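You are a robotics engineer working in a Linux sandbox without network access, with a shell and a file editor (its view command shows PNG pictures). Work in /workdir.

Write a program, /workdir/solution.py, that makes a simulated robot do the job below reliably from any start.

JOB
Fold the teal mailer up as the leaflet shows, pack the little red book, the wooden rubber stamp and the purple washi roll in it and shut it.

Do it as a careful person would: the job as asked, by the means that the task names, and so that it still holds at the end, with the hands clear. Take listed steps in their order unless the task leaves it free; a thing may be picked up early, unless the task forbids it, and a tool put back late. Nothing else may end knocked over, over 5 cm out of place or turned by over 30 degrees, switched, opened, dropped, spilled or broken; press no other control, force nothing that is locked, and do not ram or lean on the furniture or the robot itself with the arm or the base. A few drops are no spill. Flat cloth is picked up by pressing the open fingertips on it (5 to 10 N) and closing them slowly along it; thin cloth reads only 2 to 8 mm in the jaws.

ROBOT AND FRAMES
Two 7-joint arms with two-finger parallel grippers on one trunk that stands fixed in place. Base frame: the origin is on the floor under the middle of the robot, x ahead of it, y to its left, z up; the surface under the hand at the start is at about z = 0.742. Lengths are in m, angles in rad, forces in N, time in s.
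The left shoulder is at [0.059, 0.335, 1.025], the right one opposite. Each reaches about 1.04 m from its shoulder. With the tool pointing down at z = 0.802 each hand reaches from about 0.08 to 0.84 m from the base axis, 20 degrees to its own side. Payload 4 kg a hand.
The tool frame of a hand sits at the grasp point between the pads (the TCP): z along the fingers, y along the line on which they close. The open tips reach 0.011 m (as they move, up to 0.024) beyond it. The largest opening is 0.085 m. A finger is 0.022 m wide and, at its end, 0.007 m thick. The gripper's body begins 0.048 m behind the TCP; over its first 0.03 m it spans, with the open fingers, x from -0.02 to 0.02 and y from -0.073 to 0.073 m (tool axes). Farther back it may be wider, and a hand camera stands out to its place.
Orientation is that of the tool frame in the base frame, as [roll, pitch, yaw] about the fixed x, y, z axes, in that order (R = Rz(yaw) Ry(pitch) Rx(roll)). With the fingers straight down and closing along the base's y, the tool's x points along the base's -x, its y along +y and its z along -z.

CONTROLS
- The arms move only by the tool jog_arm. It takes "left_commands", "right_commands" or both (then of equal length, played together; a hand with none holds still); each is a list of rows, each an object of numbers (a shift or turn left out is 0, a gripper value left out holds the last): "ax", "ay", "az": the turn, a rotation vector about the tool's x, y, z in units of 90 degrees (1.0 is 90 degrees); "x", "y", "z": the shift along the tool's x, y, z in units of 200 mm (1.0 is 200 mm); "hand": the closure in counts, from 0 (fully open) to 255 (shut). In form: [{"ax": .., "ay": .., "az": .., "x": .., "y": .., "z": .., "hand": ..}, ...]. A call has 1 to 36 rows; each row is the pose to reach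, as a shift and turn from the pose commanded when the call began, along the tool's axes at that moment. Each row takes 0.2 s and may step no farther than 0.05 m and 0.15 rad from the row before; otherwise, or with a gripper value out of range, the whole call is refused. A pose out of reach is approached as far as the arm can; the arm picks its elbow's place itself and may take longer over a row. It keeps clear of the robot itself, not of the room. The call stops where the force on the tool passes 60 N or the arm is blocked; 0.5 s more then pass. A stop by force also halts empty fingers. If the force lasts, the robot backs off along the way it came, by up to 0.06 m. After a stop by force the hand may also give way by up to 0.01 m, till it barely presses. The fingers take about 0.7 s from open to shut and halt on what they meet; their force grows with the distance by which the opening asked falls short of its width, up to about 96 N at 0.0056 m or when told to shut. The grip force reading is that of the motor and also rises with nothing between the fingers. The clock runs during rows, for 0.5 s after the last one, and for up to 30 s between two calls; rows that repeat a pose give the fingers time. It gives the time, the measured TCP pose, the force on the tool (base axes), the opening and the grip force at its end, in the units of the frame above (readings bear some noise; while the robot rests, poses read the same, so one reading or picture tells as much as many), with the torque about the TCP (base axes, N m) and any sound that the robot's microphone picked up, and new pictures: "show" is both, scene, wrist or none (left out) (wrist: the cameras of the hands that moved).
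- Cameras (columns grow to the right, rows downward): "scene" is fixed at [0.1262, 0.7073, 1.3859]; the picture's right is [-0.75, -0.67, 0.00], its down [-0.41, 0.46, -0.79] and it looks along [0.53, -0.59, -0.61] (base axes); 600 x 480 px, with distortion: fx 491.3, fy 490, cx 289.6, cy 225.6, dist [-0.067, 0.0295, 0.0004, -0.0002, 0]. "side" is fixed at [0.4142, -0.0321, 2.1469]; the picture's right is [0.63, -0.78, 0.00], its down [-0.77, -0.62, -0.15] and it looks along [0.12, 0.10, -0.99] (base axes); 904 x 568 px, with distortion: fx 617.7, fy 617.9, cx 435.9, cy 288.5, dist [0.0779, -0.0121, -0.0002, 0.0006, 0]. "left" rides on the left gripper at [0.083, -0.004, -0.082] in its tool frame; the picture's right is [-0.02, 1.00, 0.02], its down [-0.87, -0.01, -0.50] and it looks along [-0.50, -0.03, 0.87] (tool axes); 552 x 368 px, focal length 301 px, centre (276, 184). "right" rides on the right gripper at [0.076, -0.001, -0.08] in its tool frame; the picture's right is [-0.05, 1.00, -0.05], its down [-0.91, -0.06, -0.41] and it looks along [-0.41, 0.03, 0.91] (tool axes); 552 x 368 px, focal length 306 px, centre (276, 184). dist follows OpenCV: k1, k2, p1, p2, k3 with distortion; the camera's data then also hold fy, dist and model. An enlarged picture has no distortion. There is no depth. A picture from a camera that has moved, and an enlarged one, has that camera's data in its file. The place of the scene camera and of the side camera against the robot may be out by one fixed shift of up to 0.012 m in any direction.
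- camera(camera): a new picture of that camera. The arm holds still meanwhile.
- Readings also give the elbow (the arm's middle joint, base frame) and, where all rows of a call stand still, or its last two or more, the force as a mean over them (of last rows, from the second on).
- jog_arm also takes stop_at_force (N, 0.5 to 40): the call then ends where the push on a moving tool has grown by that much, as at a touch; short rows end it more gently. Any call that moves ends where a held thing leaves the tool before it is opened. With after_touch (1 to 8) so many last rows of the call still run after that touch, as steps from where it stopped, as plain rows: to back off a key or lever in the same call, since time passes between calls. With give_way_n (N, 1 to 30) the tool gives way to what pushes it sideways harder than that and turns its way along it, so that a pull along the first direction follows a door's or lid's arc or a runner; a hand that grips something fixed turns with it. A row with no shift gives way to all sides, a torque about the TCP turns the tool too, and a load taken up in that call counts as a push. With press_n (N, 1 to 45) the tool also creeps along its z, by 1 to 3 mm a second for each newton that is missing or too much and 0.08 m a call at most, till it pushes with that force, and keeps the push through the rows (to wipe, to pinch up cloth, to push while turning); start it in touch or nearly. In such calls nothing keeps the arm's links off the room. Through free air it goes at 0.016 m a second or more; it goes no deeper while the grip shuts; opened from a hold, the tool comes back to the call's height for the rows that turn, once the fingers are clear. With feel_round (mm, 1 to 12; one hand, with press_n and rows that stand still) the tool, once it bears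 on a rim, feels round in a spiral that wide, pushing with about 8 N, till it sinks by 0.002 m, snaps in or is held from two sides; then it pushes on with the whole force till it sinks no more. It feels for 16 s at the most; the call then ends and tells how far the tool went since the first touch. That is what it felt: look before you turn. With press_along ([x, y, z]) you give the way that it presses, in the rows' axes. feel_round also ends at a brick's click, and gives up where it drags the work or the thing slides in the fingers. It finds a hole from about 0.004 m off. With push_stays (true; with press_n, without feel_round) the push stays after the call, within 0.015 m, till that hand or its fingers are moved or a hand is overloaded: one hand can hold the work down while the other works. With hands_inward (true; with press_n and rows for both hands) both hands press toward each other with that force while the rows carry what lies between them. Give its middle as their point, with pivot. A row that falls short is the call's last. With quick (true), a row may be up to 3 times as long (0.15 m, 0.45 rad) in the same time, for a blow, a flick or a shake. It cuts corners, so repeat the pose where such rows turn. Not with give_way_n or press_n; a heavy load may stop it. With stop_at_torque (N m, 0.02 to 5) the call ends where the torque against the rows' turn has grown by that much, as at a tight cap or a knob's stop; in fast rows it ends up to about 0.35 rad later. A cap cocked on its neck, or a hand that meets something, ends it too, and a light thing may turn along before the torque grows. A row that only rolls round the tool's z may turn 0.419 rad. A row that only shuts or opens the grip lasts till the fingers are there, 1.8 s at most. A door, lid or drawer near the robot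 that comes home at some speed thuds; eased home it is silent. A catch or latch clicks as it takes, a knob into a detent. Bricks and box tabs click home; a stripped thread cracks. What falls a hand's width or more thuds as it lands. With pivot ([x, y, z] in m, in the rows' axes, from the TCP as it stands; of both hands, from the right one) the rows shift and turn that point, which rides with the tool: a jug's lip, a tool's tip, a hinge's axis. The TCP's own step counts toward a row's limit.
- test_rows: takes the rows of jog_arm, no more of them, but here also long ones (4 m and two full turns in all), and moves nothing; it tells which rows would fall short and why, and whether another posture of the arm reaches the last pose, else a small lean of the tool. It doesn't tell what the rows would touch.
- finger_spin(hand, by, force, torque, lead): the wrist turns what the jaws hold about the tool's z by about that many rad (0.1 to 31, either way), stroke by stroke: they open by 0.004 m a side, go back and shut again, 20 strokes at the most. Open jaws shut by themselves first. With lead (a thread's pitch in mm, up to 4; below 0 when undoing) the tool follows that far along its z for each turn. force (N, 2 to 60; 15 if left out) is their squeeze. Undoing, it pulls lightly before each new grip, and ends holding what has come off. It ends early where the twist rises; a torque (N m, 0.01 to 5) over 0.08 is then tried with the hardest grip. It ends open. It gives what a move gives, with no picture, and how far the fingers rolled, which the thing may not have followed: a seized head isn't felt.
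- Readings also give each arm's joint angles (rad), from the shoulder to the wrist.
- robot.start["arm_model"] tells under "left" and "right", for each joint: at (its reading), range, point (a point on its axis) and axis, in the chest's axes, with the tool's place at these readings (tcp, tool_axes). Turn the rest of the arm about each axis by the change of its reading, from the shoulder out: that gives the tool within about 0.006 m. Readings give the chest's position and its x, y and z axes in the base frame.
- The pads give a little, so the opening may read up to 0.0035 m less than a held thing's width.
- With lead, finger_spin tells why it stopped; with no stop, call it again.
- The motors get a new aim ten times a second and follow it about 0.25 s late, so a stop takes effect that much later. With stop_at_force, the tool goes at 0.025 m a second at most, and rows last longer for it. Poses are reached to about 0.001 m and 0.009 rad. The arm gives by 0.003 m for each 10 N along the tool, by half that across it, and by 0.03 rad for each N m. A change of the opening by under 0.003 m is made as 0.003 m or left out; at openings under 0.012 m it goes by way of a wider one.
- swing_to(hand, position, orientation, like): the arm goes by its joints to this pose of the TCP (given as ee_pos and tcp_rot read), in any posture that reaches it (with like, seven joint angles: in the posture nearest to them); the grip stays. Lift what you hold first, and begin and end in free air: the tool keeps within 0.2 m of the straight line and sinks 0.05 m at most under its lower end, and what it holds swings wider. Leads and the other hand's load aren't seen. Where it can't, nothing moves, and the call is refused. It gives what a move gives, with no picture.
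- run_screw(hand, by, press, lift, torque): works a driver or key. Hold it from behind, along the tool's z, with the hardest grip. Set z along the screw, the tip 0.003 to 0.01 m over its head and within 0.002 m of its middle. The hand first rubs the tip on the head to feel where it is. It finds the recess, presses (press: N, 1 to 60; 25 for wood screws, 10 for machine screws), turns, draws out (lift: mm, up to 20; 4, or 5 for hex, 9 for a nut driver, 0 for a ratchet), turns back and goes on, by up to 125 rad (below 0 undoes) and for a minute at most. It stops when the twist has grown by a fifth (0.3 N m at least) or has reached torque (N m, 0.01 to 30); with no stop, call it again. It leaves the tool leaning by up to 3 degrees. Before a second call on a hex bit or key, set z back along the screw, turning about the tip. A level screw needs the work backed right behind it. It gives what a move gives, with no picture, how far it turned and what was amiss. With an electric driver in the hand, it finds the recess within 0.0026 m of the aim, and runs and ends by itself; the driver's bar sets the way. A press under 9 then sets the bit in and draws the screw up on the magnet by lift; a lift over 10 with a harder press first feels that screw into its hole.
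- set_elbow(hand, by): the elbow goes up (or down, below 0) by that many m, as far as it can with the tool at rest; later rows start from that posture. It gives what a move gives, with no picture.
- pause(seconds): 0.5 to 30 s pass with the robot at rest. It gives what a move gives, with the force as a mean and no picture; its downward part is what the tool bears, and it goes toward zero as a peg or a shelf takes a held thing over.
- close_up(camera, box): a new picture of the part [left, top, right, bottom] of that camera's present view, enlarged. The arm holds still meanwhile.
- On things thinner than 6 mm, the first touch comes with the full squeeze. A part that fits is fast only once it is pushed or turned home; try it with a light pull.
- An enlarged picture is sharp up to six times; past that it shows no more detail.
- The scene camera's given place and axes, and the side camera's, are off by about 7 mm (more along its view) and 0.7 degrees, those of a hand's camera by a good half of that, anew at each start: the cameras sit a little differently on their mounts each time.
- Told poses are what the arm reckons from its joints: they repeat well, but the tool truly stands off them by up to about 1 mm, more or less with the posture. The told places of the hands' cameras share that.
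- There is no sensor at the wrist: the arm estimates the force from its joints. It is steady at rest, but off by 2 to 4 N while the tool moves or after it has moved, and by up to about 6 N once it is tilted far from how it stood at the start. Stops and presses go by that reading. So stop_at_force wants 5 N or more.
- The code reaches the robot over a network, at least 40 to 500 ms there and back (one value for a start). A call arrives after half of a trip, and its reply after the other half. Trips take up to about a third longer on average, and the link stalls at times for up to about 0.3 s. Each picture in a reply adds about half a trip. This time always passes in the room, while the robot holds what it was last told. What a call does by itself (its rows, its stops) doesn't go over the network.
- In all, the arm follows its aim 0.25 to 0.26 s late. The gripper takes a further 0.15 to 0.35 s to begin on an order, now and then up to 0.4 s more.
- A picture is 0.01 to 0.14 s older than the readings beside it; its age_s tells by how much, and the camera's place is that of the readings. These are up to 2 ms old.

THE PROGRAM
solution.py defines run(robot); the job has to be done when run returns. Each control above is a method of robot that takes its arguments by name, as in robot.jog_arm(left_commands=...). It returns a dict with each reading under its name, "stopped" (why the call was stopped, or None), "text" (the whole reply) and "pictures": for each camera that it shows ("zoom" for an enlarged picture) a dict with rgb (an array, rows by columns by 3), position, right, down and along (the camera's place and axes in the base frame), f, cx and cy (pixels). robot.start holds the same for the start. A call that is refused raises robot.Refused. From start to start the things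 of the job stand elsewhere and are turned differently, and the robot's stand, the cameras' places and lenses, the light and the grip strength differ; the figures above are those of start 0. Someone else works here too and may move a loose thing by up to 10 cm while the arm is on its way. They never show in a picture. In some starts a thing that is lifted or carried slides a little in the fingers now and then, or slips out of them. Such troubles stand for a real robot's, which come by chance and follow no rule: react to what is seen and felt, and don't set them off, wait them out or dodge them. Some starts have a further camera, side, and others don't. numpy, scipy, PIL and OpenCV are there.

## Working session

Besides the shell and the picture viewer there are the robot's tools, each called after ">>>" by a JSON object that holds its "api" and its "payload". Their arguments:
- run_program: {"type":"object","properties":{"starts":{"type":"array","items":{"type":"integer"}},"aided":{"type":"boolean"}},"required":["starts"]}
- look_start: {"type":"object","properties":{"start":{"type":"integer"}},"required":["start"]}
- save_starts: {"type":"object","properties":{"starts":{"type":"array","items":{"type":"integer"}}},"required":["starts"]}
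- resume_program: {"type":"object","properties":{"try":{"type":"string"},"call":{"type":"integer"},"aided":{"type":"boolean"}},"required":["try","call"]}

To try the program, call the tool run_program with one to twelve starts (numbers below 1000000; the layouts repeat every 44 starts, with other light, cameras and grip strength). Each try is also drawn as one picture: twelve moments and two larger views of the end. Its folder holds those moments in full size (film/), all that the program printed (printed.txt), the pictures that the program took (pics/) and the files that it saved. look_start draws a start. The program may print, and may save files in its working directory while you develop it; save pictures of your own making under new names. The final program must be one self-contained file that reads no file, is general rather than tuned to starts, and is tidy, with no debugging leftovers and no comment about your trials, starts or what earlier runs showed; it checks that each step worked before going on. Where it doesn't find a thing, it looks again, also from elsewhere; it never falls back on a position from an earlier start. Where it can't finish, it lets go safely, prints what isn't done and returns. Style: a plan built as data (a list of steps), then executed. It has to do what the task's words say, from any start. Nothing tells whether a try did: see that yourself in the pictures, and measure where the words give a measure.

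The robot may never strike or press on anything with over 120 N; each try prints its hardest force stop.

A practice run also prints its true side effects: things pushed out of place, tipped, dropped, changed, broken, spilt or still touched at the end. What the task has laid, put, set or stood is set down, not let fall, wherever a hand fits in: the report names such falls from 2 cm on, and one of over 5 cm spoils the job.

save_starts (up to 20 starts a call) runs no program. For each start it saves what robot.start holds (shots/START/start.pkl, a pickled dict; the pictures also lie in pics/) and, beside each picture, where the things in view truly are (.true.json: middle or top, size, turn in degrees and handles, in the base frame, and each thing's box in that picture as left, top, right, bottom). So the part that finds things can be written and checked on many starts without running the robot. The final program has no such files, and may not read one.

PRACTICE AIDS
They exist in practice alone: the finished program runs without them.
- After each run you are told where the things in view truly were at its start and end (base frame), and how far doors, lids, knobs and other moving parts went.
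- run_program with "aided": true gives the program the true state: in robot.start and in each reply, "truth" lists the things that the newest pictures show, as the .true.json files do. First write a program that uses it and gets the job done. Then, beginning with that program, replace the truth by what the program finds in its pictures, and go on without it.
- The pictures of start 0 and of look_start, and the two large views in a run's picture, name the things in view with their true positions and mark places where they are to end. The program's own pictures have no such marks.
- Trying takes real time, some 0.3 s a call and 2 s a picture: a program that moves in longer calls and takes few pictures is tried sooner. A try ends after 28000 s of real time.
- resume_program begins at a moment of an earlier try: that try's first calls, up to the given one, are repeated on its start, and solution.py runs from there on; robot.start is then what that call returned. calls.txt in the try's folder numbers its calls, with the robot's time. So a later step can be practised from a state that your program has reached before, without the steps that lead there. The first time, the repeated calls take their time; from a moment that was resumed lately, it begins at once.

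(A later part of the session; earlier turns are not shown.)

```bash
cd /workdir && wc -l src/*.py dev/harness.py && dev/s 36 14 0 5 | tail -40 && echo ------- && dev/s 36 15 16 18 | tail -80
```

```text
  317 src/a_core.py
  337 src/b_see.py
  102 src/c_things.py
  375 src/d_fold.py
  177 src/e_pack.py
  137 src/f_shut.py
  144 src/z_plan.py
  120 dev/harness.py
 1709 total
# 036_start14
== 0 bring the arms to their usual posture
== 1 find the blank
== 2 find the things to pack
0   FIND book 0.76 (-29 -439 22 27) w55.6 ERR(2 -1 -2 0 -0) 
0   FIND stamp 0.83 (-177 -381 23 -73) w48.1 ERR(1 1 -2 0 0) 
0   FIND roll 0.89 (-118 -431 22 -15) w49.5 ERR(1 0 -2 0 0) 
== 3 measure where the blank lies
1 7s go_freely L(-30.0 105.0 189.4) e(-0.1 0.1 -0.7) F(-2 0 1) w85.1 R(-30.4 -185.2 189.6) e(-0.4 -0.1 -0.5) F(1 0 0) w85.1
4 LOOK(1 -1 0) 1.00 zerr-1.1
5 14s go_freely L(60.6 105.1 90.2) e(0.6 0.1 0.1) F(-1 1 0) w85.1 R(59.8 -185.4 90.2) e(-0.2 -0.4 0.1) F(0 -1 0) w85.1
8 LOOK(1 0 0) 0.96 zerr-1.9
9 18s survey L(35.3 69.7 16.0) e(0.4 -0.3 0.0) F(-1 0 0) w0.0 R(-34.9 -170.7 16.4) e(0.0 -0.8 0.4) F(0 1 1) w0.0
10 19s survey L(35.2 68.9 4.4) e(0.2 -1.0 5.4) F(-3 3 10) w0.0 R(-34.5 -170.6 4.3) e(0.4 -0.7 5.3) F(-1 -3 10) w0.0
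11 20s survey L(35.0 69.7 59.0) e(0.0 -0.2 0.0) F(-2 0 -2) w0.0 R(-34.4 -170.0 59.4) e(0.5 -0.1 0.4) F(1 -1 0) w0.0
== 4 turn the blank to face the robot
12 23s go_freely L(77.8 163.9 18.5) e(-0.3 -0.1 -0.2) F(-1 1 1) w0.0 R(78.3 -164.7 19.8) e(0.3 -0.7 1.1) F(0 -2 0) w0.0
13 28s square_up L(3.3 218.5 53.9) e(-0.4 -0.8 -0.1) F(-2 3 1) w0.0 R(30.4 -108.1 54.3) e(0.1 -0.6 0.3) F(1 0 -2) w0.0
16 LOOK(4 -40 -1) 1.00 zerr-0.6
17 30s go_freely L(77.9 162.7 18.7) e(-0.1 -1.3 -0.1) F(-1 3 1) w0.0 R(78.2 -164.3 19.0) e(0.0 -0.3 0.2) F(1 -1 -1) w0.0
18 35s square_up L(71.2 203.8 54.0) e(0.2 -0.7 -0.1) F(-1 2 0) w0.0 R(74.6 -123.6 55.1) e(0.4 -0.2 1.0) F(0 0 -2) w0.0
21 LOOK(2 -34 0) 1.00
22 38s go_freely L(78.1 163.0 18.7) e(0.1 -1.0 -0.0) F(0 1 1) w0.0 R(78.6 -164.7 19.7) e(0.5 -0.7 0.9) F(0 -1 0) w0.0
23 42s square_up L(74.8 197.6 54.2) e(-0.3 -0.7 0.2) F(-1 0 -1) w0.0 R(75.1 -129.8 55.2) e(0.2 -0.2 1.1) F(1 0 -3) w0.0
26 LOOK(1 -27 0) 1.00
                           ~~~~~~~~~~~~~~^^^^^^^^^^^^^^^^^^^^^^^^
  File "solution.py", line 944, in square_up
    raise Failed("the blank would not turn")
<run_path>.Failed: the blank would not turn

-------
# 036_start15
== 16 change hands
187 356s go_freely R(-64.9 -41.9 45.7) e(-0.2 0.1 0.7) F(-1 -1 -1) w44.4
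188 361s hold_front_wall lF(0 -1 9) R(-59.9 -42.1 45.1) e(-0.2 -0.1 0.2) F(-3 1 1) w2.8 g85 T(-1.3 -0.2 -0.3)
189 364s hold_front_wall L(-60.6 39.5 43.5) e(0.3 0.7 2.0) F(-1 -1 1) w29.9
190 365s hold_front_wall R(-59.1 -41.1 45.0) e(0.6 0.9 4.1) F(-2 -2 5) w2.8 g85
193 LOOK(1 -1 0) 0.95
== 17 raise the left outer wall
194 371s go_freely L(-19.7 267.5 31.3) e(0.2 0.5 0.2) F(-3 0 1) w0.0
197 LOOK(0 -0 0) 0.97
198 374s raise_side L(-20.2 242.2 6.1) e(-0.2 0.2 0.1) F(-2 0 2) w0.0 R(-60.3 -47.0 51.9) e(-0.1 0.0 0.4) F(-1 2 -2) w2.8 g86
199 376s raise_side R(-60.1 -40.5 45.1) e(0.2 0.4 4.1) F(-1 -1 4) w2.8 g85
200 380s raise_side L(-19.8 140.5 120.7) e(0.1 0.5 0.1) F(-1 2 0) w74.7
203 LOOK(0 -2 0) 0.89 ERR(-1.2 -1.3 0.3) lo=85 lt=6 li=6
== 18 roll the left inner wall in
204 387s roll_side L(-19.2 77.8 30.2) e(0.9 -0.4 0.8) F(-2 0 2) w49.2 rF(-1 -3 13)
205 391s roll_side L(-19.9 96.5 23.2) e(0.1 -0.1 2.2) F(-4 0 9) w13.1 g18
208 LOOK(0 0 0) 0.96 lfe=90 lbe=90 lo=90 lt=73[80] li=107[101]
209 395s roll_side L(-19.1 97.5 21.2) e(0.8 0.6 0.2) F(-3 -1 0) w14.0
210 398s roll_side L(-8.9 98.6 12.0) e(1.0 -0.5 5.0) F(-3 -2 14) w14.0
211 399s press L(-9.1 98.4 11.1) e(0.9 -0.8 8.3) F(-5 -2 22) w13.6
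212 401s roll_side L(-9.1 98.5 11.1) e(0.9 -0.7 8.3) F(-5 -1 22) w13.6
213 403s roll_side L(-9.8 99.5 20.3) e(0.6 0.2 0.2) F(-2 0 2) w34.7
214 408s roll_side L(-19.7 97.3 20.1) e(0.3 0.9 -0.8) F(-3 3 -5) w12.0 g18 T(-0.8 -0.4 -0.2)
217 LOOK(1 1 0) 0.95 lt=73[88] li=107[93]
218 410s roll_side L(-19.6 96.9 21.3) e(0.4 -0.1 0.3) F(-2 2 0) w14.0
219 413s roll_side L(-9.6 98.5 11.3) e(0.4 -0.7 4.3) F(-4 -1 13) w13.6 rF(0 0 7)
220 414s press L(-9.4 98.2 10.7) e(0.7 -0.9 11.7) F(-8 -2 28) w13.6
221 415s press L(-9.3 98.1 10.4) e(0.7 -1.0 13.6) F(-9 1 32) w13.6
222 417s roll_side L(-9.3 98.1 10.3) e(0.8 -1.0 13.5) F(-9 1 32) w13.6
223 419s roll_side L(-10.0 99.7 20.1) e(0.4 0.5 -0.0) F(-2 0 0) w34.7 rF(-2 -2 7)
224 424s roll_side L(-19.2 96.8 19.6) e(0.7 0.3 -1.3) F(-2 3 -5) w12.0 g14
227 LOOK(0 0 0) 0.96 lt=73[92] li=107[88]
228 427s roll_side L(-19.1 97.1 21.1) e(0.9 0.2 0.1) F(-2 0 -1) w14.0
229 430s roll_side L(-9.2 97.9 11.2) e(0.8 -1.2 4.2) F(-5 -3 10) w14.0
230 431s press L(-9.0 97.6 10.8) e(1.0 -1.5 11.8) F(-8 -4 28) w14.0
231 432s press L(-8.9 97.7 10.4) e(1.1 -1.5 18.2) F(-10 -1 40) w14.0
232 434s roll_side L(-9.0 97.7 10.4) e(1.1 -1.5 18.2) F(-10 -2 41) w14.0
233 436s roll_side L(-9.9 99.8 20.2) e(0.5 0.6 -0.0) F(-2 1 1) w35.2
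^^^^^^^^^^^^^^^^^^^^^
  File "solution.py", line 1130, in roll_side
    raise Failed(f"the tabs of the {hand} wall did not click home")
<run_path>.Failed: the tabs of the left wall did not click home
```

```bash
cd /workdir && cat src/a_core.py src/d_fold.py
```

```text
"""Fold a roll-end mailer, pack three things in it and shut it.

Lengths are in mm and angles in degrees, except where the robot is spoken to. The work is laid out in
the mailer's frame: origin on the table under the middle of its floor, x to the lid, y to the left, z up.
"""
import re
from collections import namedtuple
from contextlib import suppress

import cv2
import numpy as np
from scipy.optimize import minimize
from scipy.spatial.transform import Rotation

X, Y, Z = np.eye(3)
SIDE = {"left": 1, "right": -1}
OTHER = {"left": "right", "right": "left"}


class Failed(Exception):
    """A step did not do what it should."""


def sin(angle):
    return np.sin(np.radians(angle))


def cos(angle):
    return np.cos(np.radians(angle))


def bearing(vector):
    return np.degrees(np.arctan2(vector[1], vector[0]))


def wrap(angle, period=360):
    return (angle + period / 2) % period - period / 2


def turn(axis, angle=1.0):
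    """The rotation about an axis by its length times the angle."""
    return Rotation.from_rotvec(np.radians(np.asarray(axis, float) * angle)).as_matrix()


def spread(first, last, step):
    """Even steps from first to last, both included."""
    return np.linspace(first, last, int(np.ceil(abs(last - first) / step)) + 1)


# ---------------------------------------------------------------- the mailer

CARD = 3.0
Panel = namedtuple("Panel", "parent hinge out outline")


def cut_blank():
    """The panels as they lie flat: parent, a point of the crease, the way out from it, the outline."""
    def panel(parent, hinge, out, outline, flip=(1, 1)):
        return Panel(parent, np.append(np.multiply(hinge, flip), CARD / 2),
                     np.append(np.multiply(out, flip), 0.0), np.multiply(outline, flip).astype(float))

    def mirrored(half, flip):
        return half + [tuple(np.multiply(corner, flip)) for corner in reversed(half)]

    ear = [(63, 95), (131, 95), (128, 126), (114.5, 149.5), (66.5, 149.5), (63, 146)]
    inner = [(56.3, 177.9), (53.2, 249.5), (43, 249.5), (41, 252.5), (23, 252.5), (21, 249.5)]
    wing = [(135, 87), (137, 100), (143, 113), (152, 125), (165, 138), (182, 151), (218, 151), (240, 87)]
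    front = [(-59, 95), (-132, 95), (-132, 12), (-123.5, 8.5), (-120, 2)]
    flap = [(246.7, 83), (293, 83), (303, 80), (310, 73), (313, 63)]
    panels = {
        "floor": panel(None, (0, 0), (1, 0), mirrored([(-59, 98.2), (59, 98.2)], (1, -1))),
        "front": panel("floor", (-59, 0), (-1, 0), mirrored(front, (1, -1))),
        "back": panel("floor", (59, 0), (1, 0), mirrored([(59, 95), (132, 95)], (1, -1))),
        "lid": panel("back", (132, 0), (1, 0), mirrored([(132, 87), (246.7, 87)], (1, -1))),
        "flap": panel("lid", (246.7, 0), (1, 0), mirrored(flap, (1, -1))),
    }
    for side, s in SIDE.items():
        panels[side + " front ear"] = panel("front", (59, 95), (0, 1), ear, (-1, s))
        panels[side + " back ear"] = panel("back", (59, 95), (0, 1), ear, (1, s))
        panels[side + " outer"] = panel("floor", (0, 98.2), (0, 1), mirrored([(60.5, 98.2), (60.5, 171.3)], (-1, 1)), (1, s))
        panels[side + " top"] = panel(side + " outer", (0, 171.3), (0, 1), mirrored([(56.3, 171.3), (56.3, 177.9)], (-1, 1)), (1, s))
        panels[side + " inner"] = panel(side + " top", (0, 177.9), (0, 1), mirrored(inner, (-1, 1)), (1, s))
        panels[side + " wing"] = panel("lid", (132, 87), (0, 1), wing, (1, s))
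    return panels


PANELS = cut_blank()


class Mailer:
    """What is known of the mailer: where it is and how far each crease is bent."""

    def __init__(self, origin=(0, 0, 0), yaw=0.0):
        self.origin = np.array(origin, float)
        self.yaw = yaw
        self.bend = dict.fromkeys(PANELS, 0.0)

    @property
    def axes(self):
        return turn(Z, self.yaw)

    def to_base(self, points):
        return np.asarray(points, float) @ self.axes.T + self.origin

    def from_base(self, points):
        return (np.asarray(points, float) - self.origin) @ self.axes

    def placements(self):
        """For each panel, the rotation and shift that take it from lying flat to where it is now."""
        placed = {}
        for name, panel in PANELS.items():
            rotation, shift = placed.get(panel.parent, (np.eye(3), np.zeros(3)))
            bent = rotation @ turn(np.cross(panel.out, Z), self.bend[name])
            placed[name] = bent, shift + (rotation - bent) @ panel.hinge
        return placed

    def bent(self, **bends):
        """The mailer as it would be with these creases bent otherwise."""
        other = Mailer(self.origin, self.yaw)
        other.bend = {**self.bend, **bends}
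        return other

    def spot(self, name, point):
        """Where a point of a panel, given as on the flat blank, is now."""
        rotation, shift = self.placements()[name]
        return rotation @ point + shift

    def crease(self, name, at=None):
        """A panel's crease as it stands now, abreast of the point of the flat blank that is given."""
        panel = PANELS[name]
        rotation, shift = self.placements()[panel.parent]
        point = panel.hinge if at is None else np.append(at, CARD / 2)
        point = point - panel.out * ((point - panel.hinge) @ panel.out)
        return Crease(rotation @ point + shift, rotation @ panel.out, rotation @ Z)


class Crease(namedtuple("Crease", "point out up")):
    """A point on a crease, the way its panel runs when unbent, and the way it bends from there."""

    def along(self, angle):
        return self.out * cos(angle) + self.up * sin(angle)

    def ahead(self, angle):
        return self.along(angle + 90)

    def back_face(self, angle, radius):
        return self.point + radius * self.along(angle) - CARD / 2 * self.ahead(angle)

    def carry(self, point, angle):
        """Where a point gets to that turns about the crease by this angle."""
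        return self.point + turn(np.cross(self.out, self.up), angle) @ (point - self.point)


# ---------------------------------------------------------------- the hands

SHOULDER = {hand: (59, 335 * s, 1025) for hand, s in SIDE.items()}
ARM, WRIST, OPEN = 705.0, 310.0, 85.0
TIP, BACKING, HALF_FINGER = 7.0, 12.0, 11.0
Pose = namedtuple("Pose", "tcp rotation width")
SHORT = re.compile(r"short by ([\d.]+) m and ([\d.]+) rad")


def stance(camera, lean=(0, 0)):
    """A hand pointing down with its camera at this bearing, then leaning so far toward x and y."""
    return turn([-lean[1], lean[0], 0]) @ turn(Z, camera) @ np.diag([1.0, -1.0, -1.0])


def stance_angles(hand, rotation):
    """The camera's bearing, within the wrist's range, and the lean of a hand."""
    up = -rotation[:, 2]
    lean = up[:2] / max(np.hypot(*up[:2]), 1e-9) * np.degrees(np.arccos(np.clip(up[2], -1, 1)))
    camera = bearing(turn([lean[1], -lean[0], 0]) @ rotation[:, 0])
    middle = -45 * SIDE[hand]
    return np.array([middle + wrap(camera - middle), *lean])


def tip_reach(width):
    """How far the fingertips stand beyond the TCP at this opening."""
    return 11 + 57 * (np.sqrt(1 - (max(width, 0) / 114 - 0.0976) ** 2) - 0.7617)


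def tips_at(point, rotation, width=0.0):
    """The pose that puts the middle between the fingertips at the point."""
    return Pose(np.asarray(point, float) - rotation[:, 2] * tip_reach(width), rotation, width)


def tips_of(pose):
    return pose.tcp + pose.rotation[:, 2] * tip_reach(pose.width)


def finger_stands_out(rotation, back, direction):
    """How far a fingertip, whose back faces the given way, stands out in a direction from the end of its pad."""
    x, _, z = rotation.T @ direction
    y = back @ direction
    return max(HALF_FINGER * abs(x) + TIP * max(y, 0), 7 * abs(x) + BACKING * y - 9 * z)


class Hands:
    """Moves the hands through poses that are given in the mailer's frame."""

    def __init__(self, robot, mailer):
        self.robot, self.mailer = robot, mailer
        self.reading = robot.start
        self.aim = {hand: self.read_pose(hand) for hand in SIDE}
        self.clicks = 0

    def read_pose(self, hand):
        return Pose(np.array(self.reading[hand + "_ee_pos"]) * 1000,
                    Rotation.from_euler("xyz", self.reading[hand + "_tcp_rot"]).as_matrix(),
                    self.reading[hand + "_gripper_width"] * 1000)

    def take_aim_from_reading(self, hand):
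        self.aim[hand] = self.read_pose(hand)._replace(width=self.aim[hand].width)

    def swing(self, hand, pose, like):
        goal = Pose(self.mailer.to_base(pose.tcp), self.mailer.axes @ pose.rotation, self.aim[hand].width)
        self.reading = self.robot.swing_to(hand=hand, position=(goal.tcp / 1000).tolist(), like=list(like),
                                           orientation=Rotation.from_matrix(goal.rotation).as_euler("xyz").tolist())
        self.aim[hand] = goal

    def in_mailer_frame(self, pose):
        return Pose(self.mailer.from_base(pose.tcp), self.mailer.axes.T @ pose.rotation, pose.width)

    def asked(self, hand):
        return self.in_mailer_frame(self.aim[hand])

    def tips(self, hand):
        return tips_of(self.in_mailer_frame(self.read_pose(hand)))

    def width(self, hand):
        return self.read_pose(hand).width

    def force(self, hand):
        return np.array(self.reading[hand + "_wrist_force"]) @ self.mailer.axes

    def shifted(self, hand, by=(0, 0, 0), width=None):
        pose = self.asked(hand)
        return Pose(pose.tcp + by, pose.rotation, pose.width if width is None else width)

    def within_reach(self, hand, pose):
        """The pose, drawn level toward the shoulder as far as the arm's length calls for."""
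        wrist = pose.tcp - WRIST * pose.rotation[:, 2] - self.mailer.from_base(SHOULDER[hand])
        level = np.hypot(*wrist[:2])
        return pose._replace(tcp=pose.tcp - (wrist - wrist[2] * Z) * max(0, 1 - np.sqrt(ARM ** 2 - wrist[2] ** 2) / level))

    def go(self, hand, *poses, **options):
        return self.go_together({hand: poses}, **options)

    def go_freely(self, paths):
        """A move that ends in free air, where it shows if the robot has shifted its aim on some earlier touch."""
        self.go_together(paths)
        for hand in paths:
            if np.linalg.norm(self.read_pose(hand).tcp - self.aim[hand].tcp) > 2.0:
                try:
                    self.swing(hand, self.asked(hand), self.reading[hand + "_joint angles"])
                except self.robot.Refused:
                    self.take_aim_from_reading(hand)

    def go_together(self, paths, step=40.0, rest=0, **options):
        """Follow a list of poses with each hand. Tells whether they got to the end without a touch or a loss."""
        rows, undisturbed = self.cut_into_rows(paths, step), True
        rows += rows[-1:] * rest
        while rows:
            chunk = rows[:36]
            commands = {hand + "_commands": [self.row(hand, poses[hand]) for poses in chunk] for hand in paths}
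            self.reading = self.robot.jog_arm(**commands, **options)
            self.aim.update(chunk[-1])
            self.clicks += self.reading["text"].count("click")
            stopped = self.reading["stopped"] or ""
            if not stopped and "approached as far as" not in self.reading["text"]:
                rows = rows[36:]
                continue
            aims = dict(self.aim)
            for hand in SIDE:
                if hand in paths or stopped and np.linalg.norm(self.force(hand)) < 10:
                    self.take_aim_from_reading(hand)
            if not stopped and all(float(m) < 0.008 and float(rad) < 0.1 for m, rad in SHORT.findall(self.reading["text"])):
                rows = rows[36:]
            elif "left the tool" in stopped:
                left = rows[int(re.search(r"row (\d+)", stopped)[1]) - 1:] if "row" in stopped else rows[len(chunk) - 1:]
                paths = {hand: [self.in_mailer_frame(poses.get(hand, aims[hand])) for poses in left] for hand in SIDE}
                rows, undisturbed = self.cut_into_rows(paths, 40), False
            elif stopped and "stop_at_force" in options:
                return False
            else:
                raise Failed("a move fell short: " + (stopped or "out of reach"))
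        return undisturbed

    def cut_into_rows(self, paths, step):
        rows, now = [], {hand: self.aim[hand] for hand in paths}
        for index in range(max(map(len, paths.values()))):
            legs, count = {}, 1
            for hand, poses in paths.items():
                pose = poses[min(index, len(poses) - 1)]
                goal = Pose(self.mailer.to_base(pose.tcp), self.mailer.axes @ pose.rotation, pose.width)
                start, end = (np.array([*p.tcp, *stance_angles(hand, p.rotation), p.width]) for p in (now[hand], goal))
                change = end - start
                count = max(count, np.linalg.norm(change[:3]) / step, np.linalg.norm(change[3:6]) / 8.0)
                legs[hand], now[hand] = (start, change), goal
            count = int(np.ceil(count - 1e-6))
            while True:
                cut = [{hand: Pose(v[:3], stance(v[3], v[4:6]), v[6]) for hand, (start, change) in legs.items()
                        for v in [start + change * k / count]} for k in range(count + 1)]
                if all(np.trace(a[hand].rotation.T @ b[hand].rotation) > 1 + 2 * np.cos(0.146)
                       for a, b in zip(cut, cut[1:]) for hand in legs):
                    break
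                count += 1
            rows += cut[1:]
        return rows

    def row(self, hand, pose):
        aim = self.aim[hand]
        shift = aim.rotation.T @ (pose.tcp - aim.tcp) / 200
        twist = Rotation.from_matrix(aim.rotation.T @ pose.rotation).as_rotvec() / (np.pi / 2)
        closure = np.clip(255 * (1 - pose.width / OPEN), 0, 255)
        return dict(zip(("x", "y", "z", "ax", "ay", "az", "hand"), map(float, (*shift, *twist, closure))))


# ---------------------------------------------------------------- ways of handling card

def moved(pose, by):
    return pose._replace(tcp=pose.tcp + by)


def drawn_back(pose, by):
    return moved(pose, -by * pose.rotation[:, 2])


def travel(job, height=130, **goals):
    """Up, across and down to a pose, with one hand or both."""
    paths = {}
    for hand, goal in goals.items():
        now = job.hands.asked(hand)
        paths[hand] = [pose._replace(tcp=pose.tcp + Z * max(0, height - tips_of(pose)[2])) for pose in (now, goal)] + [goal]
    job.hands.go_freely(paths)


def travel_round(job, **goals):
    """Up, out to the hand's own side where it has room to turn, and in and down to a pose."""
    paths = {}
    for hand, goal in goals.items():
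        raised = [pose._replace(tcp=pose.tcp + Z * max(0, 100 - tips_of(pose)[2])) for pose in (job.hands.asked(hand), goal)]
        aside = [pose._replace(tcp=pose.tcp + SIDE[hand] * Y * max(0, 230 - SIDE[hand] * (pose.tcp - 60 * pose.rotation[:, 2])[1])) for pose in raised]
        paths[hand] = [raised[0], *aside, raised[1], goal]
    job.hands.go_freely(paths)


def over(spot, rotation, width, height):
< truncated lines 349-372 >
...[2]
    hands.go(hand, hands.shifted(hand, Z * (sunk + height)), step=12)


def pad_at(point, toward, rotation, width):
    """The pose that puts the end of the pad which faces this way at the point."""
    across = rotation[:, 1] * np.sign(rotation[:, 1] @ toward)
    return tips_at(point + across * width / 2, rotation, width)


class Edge(namedtuple("Edge", "panel spot inward rotation width")):
    """Where a pad takes a flat panel by a cut edge, and how the hand stands for it."""

    def pad(self, point):
        return pad_at(point, self.inward, self.rotation, self.width)

    def beside(self, gap, height):
        return self.pad(np.append(self.spot, height) - self.inward * gap)


def lift_by_edge(job, hand, edge, push, angle):
    """Press a pad against a cut edge, raise the panel by it and let it sink back as far as it will."""
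    hands, inward = job.hands, edge.inward
    hands.go(hand, edge.beside(6, -0.8), edge.beside(3, -0.8), step=5)
    free, depth = hands.force(hand), -3.0
    for _ in range(8):
        missing = push - (free - hands.force(hand)) @ inward
        if missing < 1:
            break
        depth += np.clip(0.9 * missing, 2, 7)
        hands.go(hand, edge.beside(-depth, -0.8), step=3)
    given = depth + (hands.tips(hand) - tips_of(hands.asked(hand))) @ inward
    crease = job.mailer.crease(edge.panel, edge.spot)
    crease = crease._replace(point=crease.point + inward * given)
    contact = np.append(edge.spot, -0.5) + inward * depth
    way = [(0, a) for a in spread(1, angle, 3)] + [(5, angle - 7), (15, angle - 17), (30, angle - 27)]
    hands.go(hand, *[edge.pad(crease.carry(contact - inward * away, a)) for away, a in way], step=15)


def start_crease(job, hand, edge, push, angle, enough):
    """Lift a flat panel till it stays far enough off the table for a finger to get behind it."""
    for harder in (1, 1.3, 0.7, 1.6):
        lift_by_edge(job, hand, edge, push * harder, angle + 4 * (harder != 1))
        job.mailer.bend[edge.panel] = 2 * enough
        if job.stands(edge.panel, enough, 70):
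            return
        travel(job, 100, **{hand: edge.beside(8, 15)})
    raise Failed(f"the {edge.panel} wall would not lift")


def against(crease, angle, radius, rotation):
    """The pose in which the shut fingertips bear on a panel's back."""
    ahead = crease.ahead(angle)
    stand_out = max(finger_stands_out(rotation, s * rotation[:, 1], ahead) for s in (1, -1))
    return tips_at(crease.back_face(angle, radius) - ahead * stand_out, rotation)


def behind_edge(crease, angle, radius, overlap):
    """Where a pad's end is that overlaps a rising panel's edge, and bears on its back once it is past upright."""
    if angle < 90:
        return crease.back_face(angle, radius) - overlap * Z
    return crease.back_face(angle, radius - overlap)


def crease_down(job, hand, pose_at, angle, last):
    """Press a wall over, slowly as the card yields, and keep it there till its crease has set."""
    hands = job.hands
    for _ in range(16):
        if np.linalg.norm(hands.force(hand)) < 32:
            angle = min(angle + 5, last)
        hands.go(hand, pose_at(angle), step=1.5, rest=2)
        if angle == last:
            break
    hands.go(hand, pose_at(angle), rest=25)


def hold_front_wall(job, hand):
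    """Take the mailer by its front wall, from the other hand if that holds it."""
    hands, other, s = job.hands, OTHER[hand], SIDE[hand]

    def astride(width):
        return tips_at((-59.7, 42 * s, 45), stance(90 * s, (-1, 25 * s)), width)

    ready = moved(astride(44), -5 * X)
    if job.holder:
        travel_round(job, **{hand: ready})
    else:
        hands.go(hand, moved(ready, (-70, 120 * s, 90)), moved(ready, (-40, 0, 60)), moved(ready, 40 * Z), ready)
    hands.go(hand, *map(astride, spread(40, 0.7, 5)), rest=4)
    if job.holder:
        hands.go(other, hands.shifted(other, width=30), rest=4)
    hands.go(hand, hands.shifted(hand, -4 * Z))
    job.holder = hand
    job.look()


def leave_front_wall(job):
    hands, hand = job.hands, job.holder
    hands.go(hand, hands.shifted(hand, 3 * Z), hands.shifted(hand, 3 * Z, 30), rest=4)
    hands.go(hand, hands.shifted(hand, 45 * Z), hands.shifted(hand, (-70, 0, 70)), hands.shifted(hand, (-70, 170 * SIDE[hand], 90)))
    job.holder = None


# ---------------------------------------------------------------- the folds

FACING = 20


def square_up(job):
    """Push the flat blank by two corners till it faces the robot, within easy reach and clear of the tray."""
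    hands, mailer = job.hands, job.mailer
    x, y, z = mailer.origin
    goal = np.array([max(425, min(x - 22, job.tray[0] - 75)), max(np.clip(y, 230, 270), job.tray[1] + 355), z])
    for _ in range(3):
        start, yaw = mailer.origin.copy(), mailer.yaw
        if abs(FACING - yaw) < 3 and np.all(np.abs(goal - start) < (12, 20, 99)):
            return
        stages = [Mailer(start + (goal - start) * part, yaw + (FACING - yaw) * part) for part in spread(0, 1, 0.1)]
        ready, paths = {}, {}
        for hand, s in SIDE.items():
            inward = X * np.sign(stages[5].from_base(stages[6].to_base((0, 158 * s, 0)))[0])
            rotation = stance(0, 20 * inward[:2])
            pushing = over((-72 * inward[0], 159 * s), rotation, 0, 0.3)
            ready[hand] = pushing._replace(tcp=pushing.tcp + (-6 * inward[0], 5 * s, 14.7))
            path = [ready[hand]._replace(tcp=ready[hand].tcp - 14.7 * Z)]
            path += [Pose(mailer.from_base(stage.to_base(pushing.tcp)), turn(Z, stage.yaw - yaw) @ rotation, 0) for stage in stages]
            paths[hand] = path + [path[-1]._replace(tcp=path[-1].tcp + 5 * (s * Y - inward) + up * Z) for up in (0, 50)]
        travel(job, 60, **ready)
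        hands.go_together(paths, step=12)
        mailer.origin, mailer.yaw = goal.copy(), FACING
        job.look(slid=10)
    raise Failed("the blank would not turn")


def raise_front(job):
    hands, mailer = job.hands, job.mailer
    edge = Edge("front", (-132, -30), X, stance(-90, (-7, 0)), 45)
    travel(job, 60, left=over((38, 12), stance(90, (0, 32)), 0, 10), right=edge.beside(8, 15))
    hold_down(job, "left", 40)
    job.look()
    start_crease(job, "right", edge, 17, 65, 14)
    crease, start = mailer.crease("front", edge.spot), mailer.bend["front"]

    def push(angle, away=0):
        part = np.interp(angle, (40, 100), (0, 1))
        tip = behind_edge(crease, angle, 70, 12) - X * away - Y * 12 * part
        return pad_at(tip, X, stance(-90, (-7, -17 * part)), edge.width)

    hands.go("right", push(start, 14), push(start, 3), *[push(a) for a in spread(start, 150, 6)], step=20)
    crease_down(job, "right", push, 150, 175)
    hands.go("right", *[push(a) for a in spread(165, 65, 10)])
    mailer.bend.update({"front": 92, "left front ear": -44, "right front ear": -44})
    job.check("front", 72, 110)


def raise_back(job):
    hands, mailer = job.hands, job.mailer
    inward = np.array([-cos(19), -sin(19), 0])
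    edge = Edge("back", (234.5, 103), inward, stance(109, -7 * inward[:2]), 45)
    let_go(job, "left")
    travel(job, 100, right=over((-15, 5), stance(180, (-10, -15)), 0, 10), left=edge.beside(8, 15))
    hold_down(job, "right", 40)
    job.look()
    start_crease(job, "left", edge, 12, 56, 5)
    crease, start = mailer.crease("back", edge.spot), mailer.bend["back"] + 0.6 * mailer.bend["lid"]

    def push(angle, away=0, up=0):
        part = np.interp(angle, (25, 70), (0, 1))
        tip = behind_edge(crease, angle, 172, 14) + (away, 0, up)
        return pad_at(tip, inward, stance(109 - 19 * part, (7, 2 + 23 * part)), edge.width)

    hands.go("left", push(start, 16), push(start, 4), *[push(a) for a in spread(start, 98, 4)], step=20, rest=12)
    hands.go("left", *[push(a) for a in spread(90, 56, 8)], push(56, 25, 30))
    mailer.bend["back"] = 44
    job.check("back", 30, 70)


def overfold_back(job):
    hands, mailer = job.hands, job.mailer
    crease, start = mailer.crease("back", (0, 10)), mailer.bend["back"] + 0.7 * mailer.bend["lid"]

    def leaning(angle):
        return stance(90, (np.interp(angle, (40, 100, 130, 160), (-5, 20, 20, 0)), 10))

    def by_flap(angle, away=(0, 0, 0)):
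        return tips_at(behind_edge(crease, angle, 251, 18) + BACKING * X + away, leaning(angle))

    def on_back(angle, radius):
        return against(crease, angle, radius, leaning(angle))

    let_go(job, "right")
    travel(job, 100, right=over((0, -172), stance(-90, (0, -30)), 70, 10), left=by_flap(start, (30, 110, -50)))
    hold_down(job, "right")
    job.look()
    hands.go("left", by_flap(start, (30, 0, 0)), *[by_flap(a) for a in spread(start, 90, 6)],
             *[on_back(a, 233) for a in spread(96, 126, 6)], on_back(128, 140), on_back(128, 60))
    crease_down(job, "left", lambda angle: on_back(angle, 60), 135, 180)
    hands.go("left", *[on_back(a, 60) for a in spread(165, 125, 10)], on_back(120, 140), *[on_back(a, 233) for a in spread(116, 68, 8)])
    mailer.bend.update({"back": 96, "lid": -10, "left back ear": -45, "right back ear": -45})
    let_go(job, "right")
    job.check("back", 70, 110)


def slide_mailer(job, x, y, yaw, from_tray):
    """Slide the mailer by its front wall to where both arms have room at its sides."""
    hands, mailer = job.hands, job.mailer
    held = hands.asked(job.holder)
    hands.go(job.holder, moved(held, 4 * Z))
    mailer.origin[:2], mailer.yaw = (x, max(y, job.tray[1] + from_tray)), yaw
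    hands.go(job.holder, moved(held, 4 * Z), moved(held, 4 * Z), held, step=12)
    job.look()


def at_ear(hand, wall, angle, radius=44):
    """The pose in which the side of the shut fingers bears on an ear, low down."""
    s, outward = SIDE[hand], PANELS[wall].out
    crease = Crease(59 * outward + 95 * s * Y + 27 * Z, s * Y, -outward)
    lean = np.interp(angle, (0, 120), (-12, -10) if wall == "back" else (14, 5))
    return against(crease, angle, radius, stance(12 * s, (lean, 54 * s)))


def fold_ear(job, hand, wall):
    """Sweep an ear round till it lies against its wall, so that it springs back to square."""
    hands, name = job.hands, f"{hand} {wall} ear"
    way = [(0, 85), (-34, 88), (-50, 68), (-40, 50), *[(a, np.interp(a, (-30, 120), (47, 40))) for a in spread(-30, 176, 8)]]
    back = [*[(a, 40) for a in spread(166, 76, 10)], (30, 90)]
    for _ in range(2):
        hands.go(hand, *[at_ear(hand, wall, *place) for place in way], step=20, rest=22)
        hands.go(hand, *[at_ear(hand, wall, *place) for place in back])
        job.mailer.bend[name] = 97
        if job.stands(name, 60, 130):
            return
    raise Failed(f"the {name} would not stay in")


def fold_ears(job, hand):
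    outside = at_ear(hand, "back", 15, 100)
    travel_round(job, **{hand: outside})
    job.look()
    if job.mailer.bend["back"] > 85:
        inside = [tips_at((x, 84 * SIDE[hand], 42), outside.rotation) for x in (15, 54, 30)]
        job.hands.go(hand, *inside, outside, step=20)
        job.mailer.bend["back"] = 83
        job.look()
    fold_ear(job, hand, "back")
    fold_ear(job, hand, "front")


def square_back_wall(job, hand):
    """Folding its ears leaves the back wall leaning out: push it upright again by a wing of the lid."""
    s = SIDE[hand]

    def push(angle):
        return pad_at(job.mailer.bent(back=angle).spot(hand + " wing", (208, 132 * s, 0)), -X, stance(90 * s, (0, 35 * s)), 45)

    travel_round(job, **{hand: moved(push(68), 60 * s * Y)})
    job.look()
    job.hands.go(hand, *[push(a) for a in spread(68, 89, 3)], rest=2)
    job.hands.go(hand, push(82), moved(push(82), 60 * s * Y))
    job.mailer.bend["back"] = 89
    job.check("back", 78, 100)


def behind_side_wall(mailer, hand, angle):
    """The pose in which the back of the inner finger bears on the free edge of a rising side wall."""
    s = SIDE[hand]
    rotation = stance(0, (0, s * np.interp(angle, (45, 75), (38, 20))))
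    edge = mailer.crease(hand + " outer", (-20, 0)).back_face(angle, 153)
    overlap = np.interp(angle, (40, 80), (25, 18))
    tip = edge + overlap * rotation[:, 2] - s * BACKING * rotation[:, 1]
    return pad_at(tip, s * Y, rotation, np.interp(angle, (25, 70), (0, 75)))


def raise_side(job, hand):
    """Tip the mailer by its front wall, so that a finger gets under the side wall, and swing the wall up."""
    hands, mailer, s = job.hands, job.mailer, SIDE[hand]
    held, far_edge = hands.asked(job.holder), Crease(-98.2 * s * Y, s * Y, Z)
    level, tipped = (Pose(far_edge.carry(held.tcp + 4 * Z, a), turn(X, s * a) @ held.rotation, held.width) for a in (0, 7))
    under = behind_side_wall(mailer, hand, 12.5)
    beside = moved(under, 25 * s * Y)
    travel_round(job, **{hand: moved(beside, 25 * Z)})
    job.look()
    hands.go_together({job.holder: [level, tipped], hand: [moved(beside, 25 * Z), beside, beside, under]}, step=8)
    hands.go(job.holder, level, held, step=4)
    hands.go(hand, *[behind_side_wall(mailer, hand, a) for a in spread(15, 90, 4)])
    mailer.bend.update({hand + " outer": 85, hand + " top": 6, hand + " inner": 6})
    job.check(hand + " outer", 55, 115)


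def roll_side(job, hand):
    """Bend the inner wall over with one finger, pinch it to the outer wall and press its tabs home."""
    hands, mailer, s = job.hands, job.mailer, SIDE[hand]

    def roll(angle):
        inner = Crease(np.array([-20, s * np.interp(angle, (0, 120), (98.2, 91.6)), np.interp(angle, (60, 140), (79, 75.5))]), Z, -s * Y)
        lean = np.interp(angle, (90, 150), (20, -7))
        rotation = stance(0, (np.interp(angle, (0, 80), (0, -8)), lean * s))
        ahead = inner.ahead(angle)
        tip = inner.back_face(angle, 61) - ahead * finger_stands_out(rotation, s * rotation[:, 1], ahead)
        return pad_at(tip, s * Y, rotation, (100 - s * tip[1]) / cos(lean) - 37 * sin(min(lean, 0)) if angle > 80 else 75)

    pinch = tips_at((-20, 97 * s, 21), stance(0, (-8, -7 * s)), 10)
    guide = pad_at((-10, 92.5 * s, 19), s * Y, stance(0, (-20, 0)), 13.5)
    home = hands.clicks + 2
    hands.go(hand, *map(roll, spread(10, 90, 8)), *map(roll, spread(94, 144, 4)), step=20)
    for force in (22, 32, 42):
        hands.go(hand, *map(roll, spread(147, 180, 3)), pinch, rest=5)
        job.lock({"front": 90, **{f"{hand} {part}": 90 for part in ("outer", "front ear", "back ear")}, hand + " top": 73, hand + " inner": 107})
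        job.look()
        hands.go(hand, pinch._replace(width=guide.width), rest=3)
        hands.go(hand, guide, moved(guide, -12 * Z), step=2)
        press(job, hand, force)
        hands.go(hand, hands.asked(hand), rest=4)
        hands.go(hand, guide, guide._replace(width=35), rest=4)
        if hands.clicks >= home:
            break
    else:
        raise Failed(f"the tabs of the {hand} wall did not click home")
    hands.go(hand, hands.shifted(hand, 70 * Z), tips_at((-40, 240 * s, 120), stance(0, (0, 15 * s))), step=25)
    job.lock({hand + " top": 90, hand + " inner": 90})
    job.look()
```

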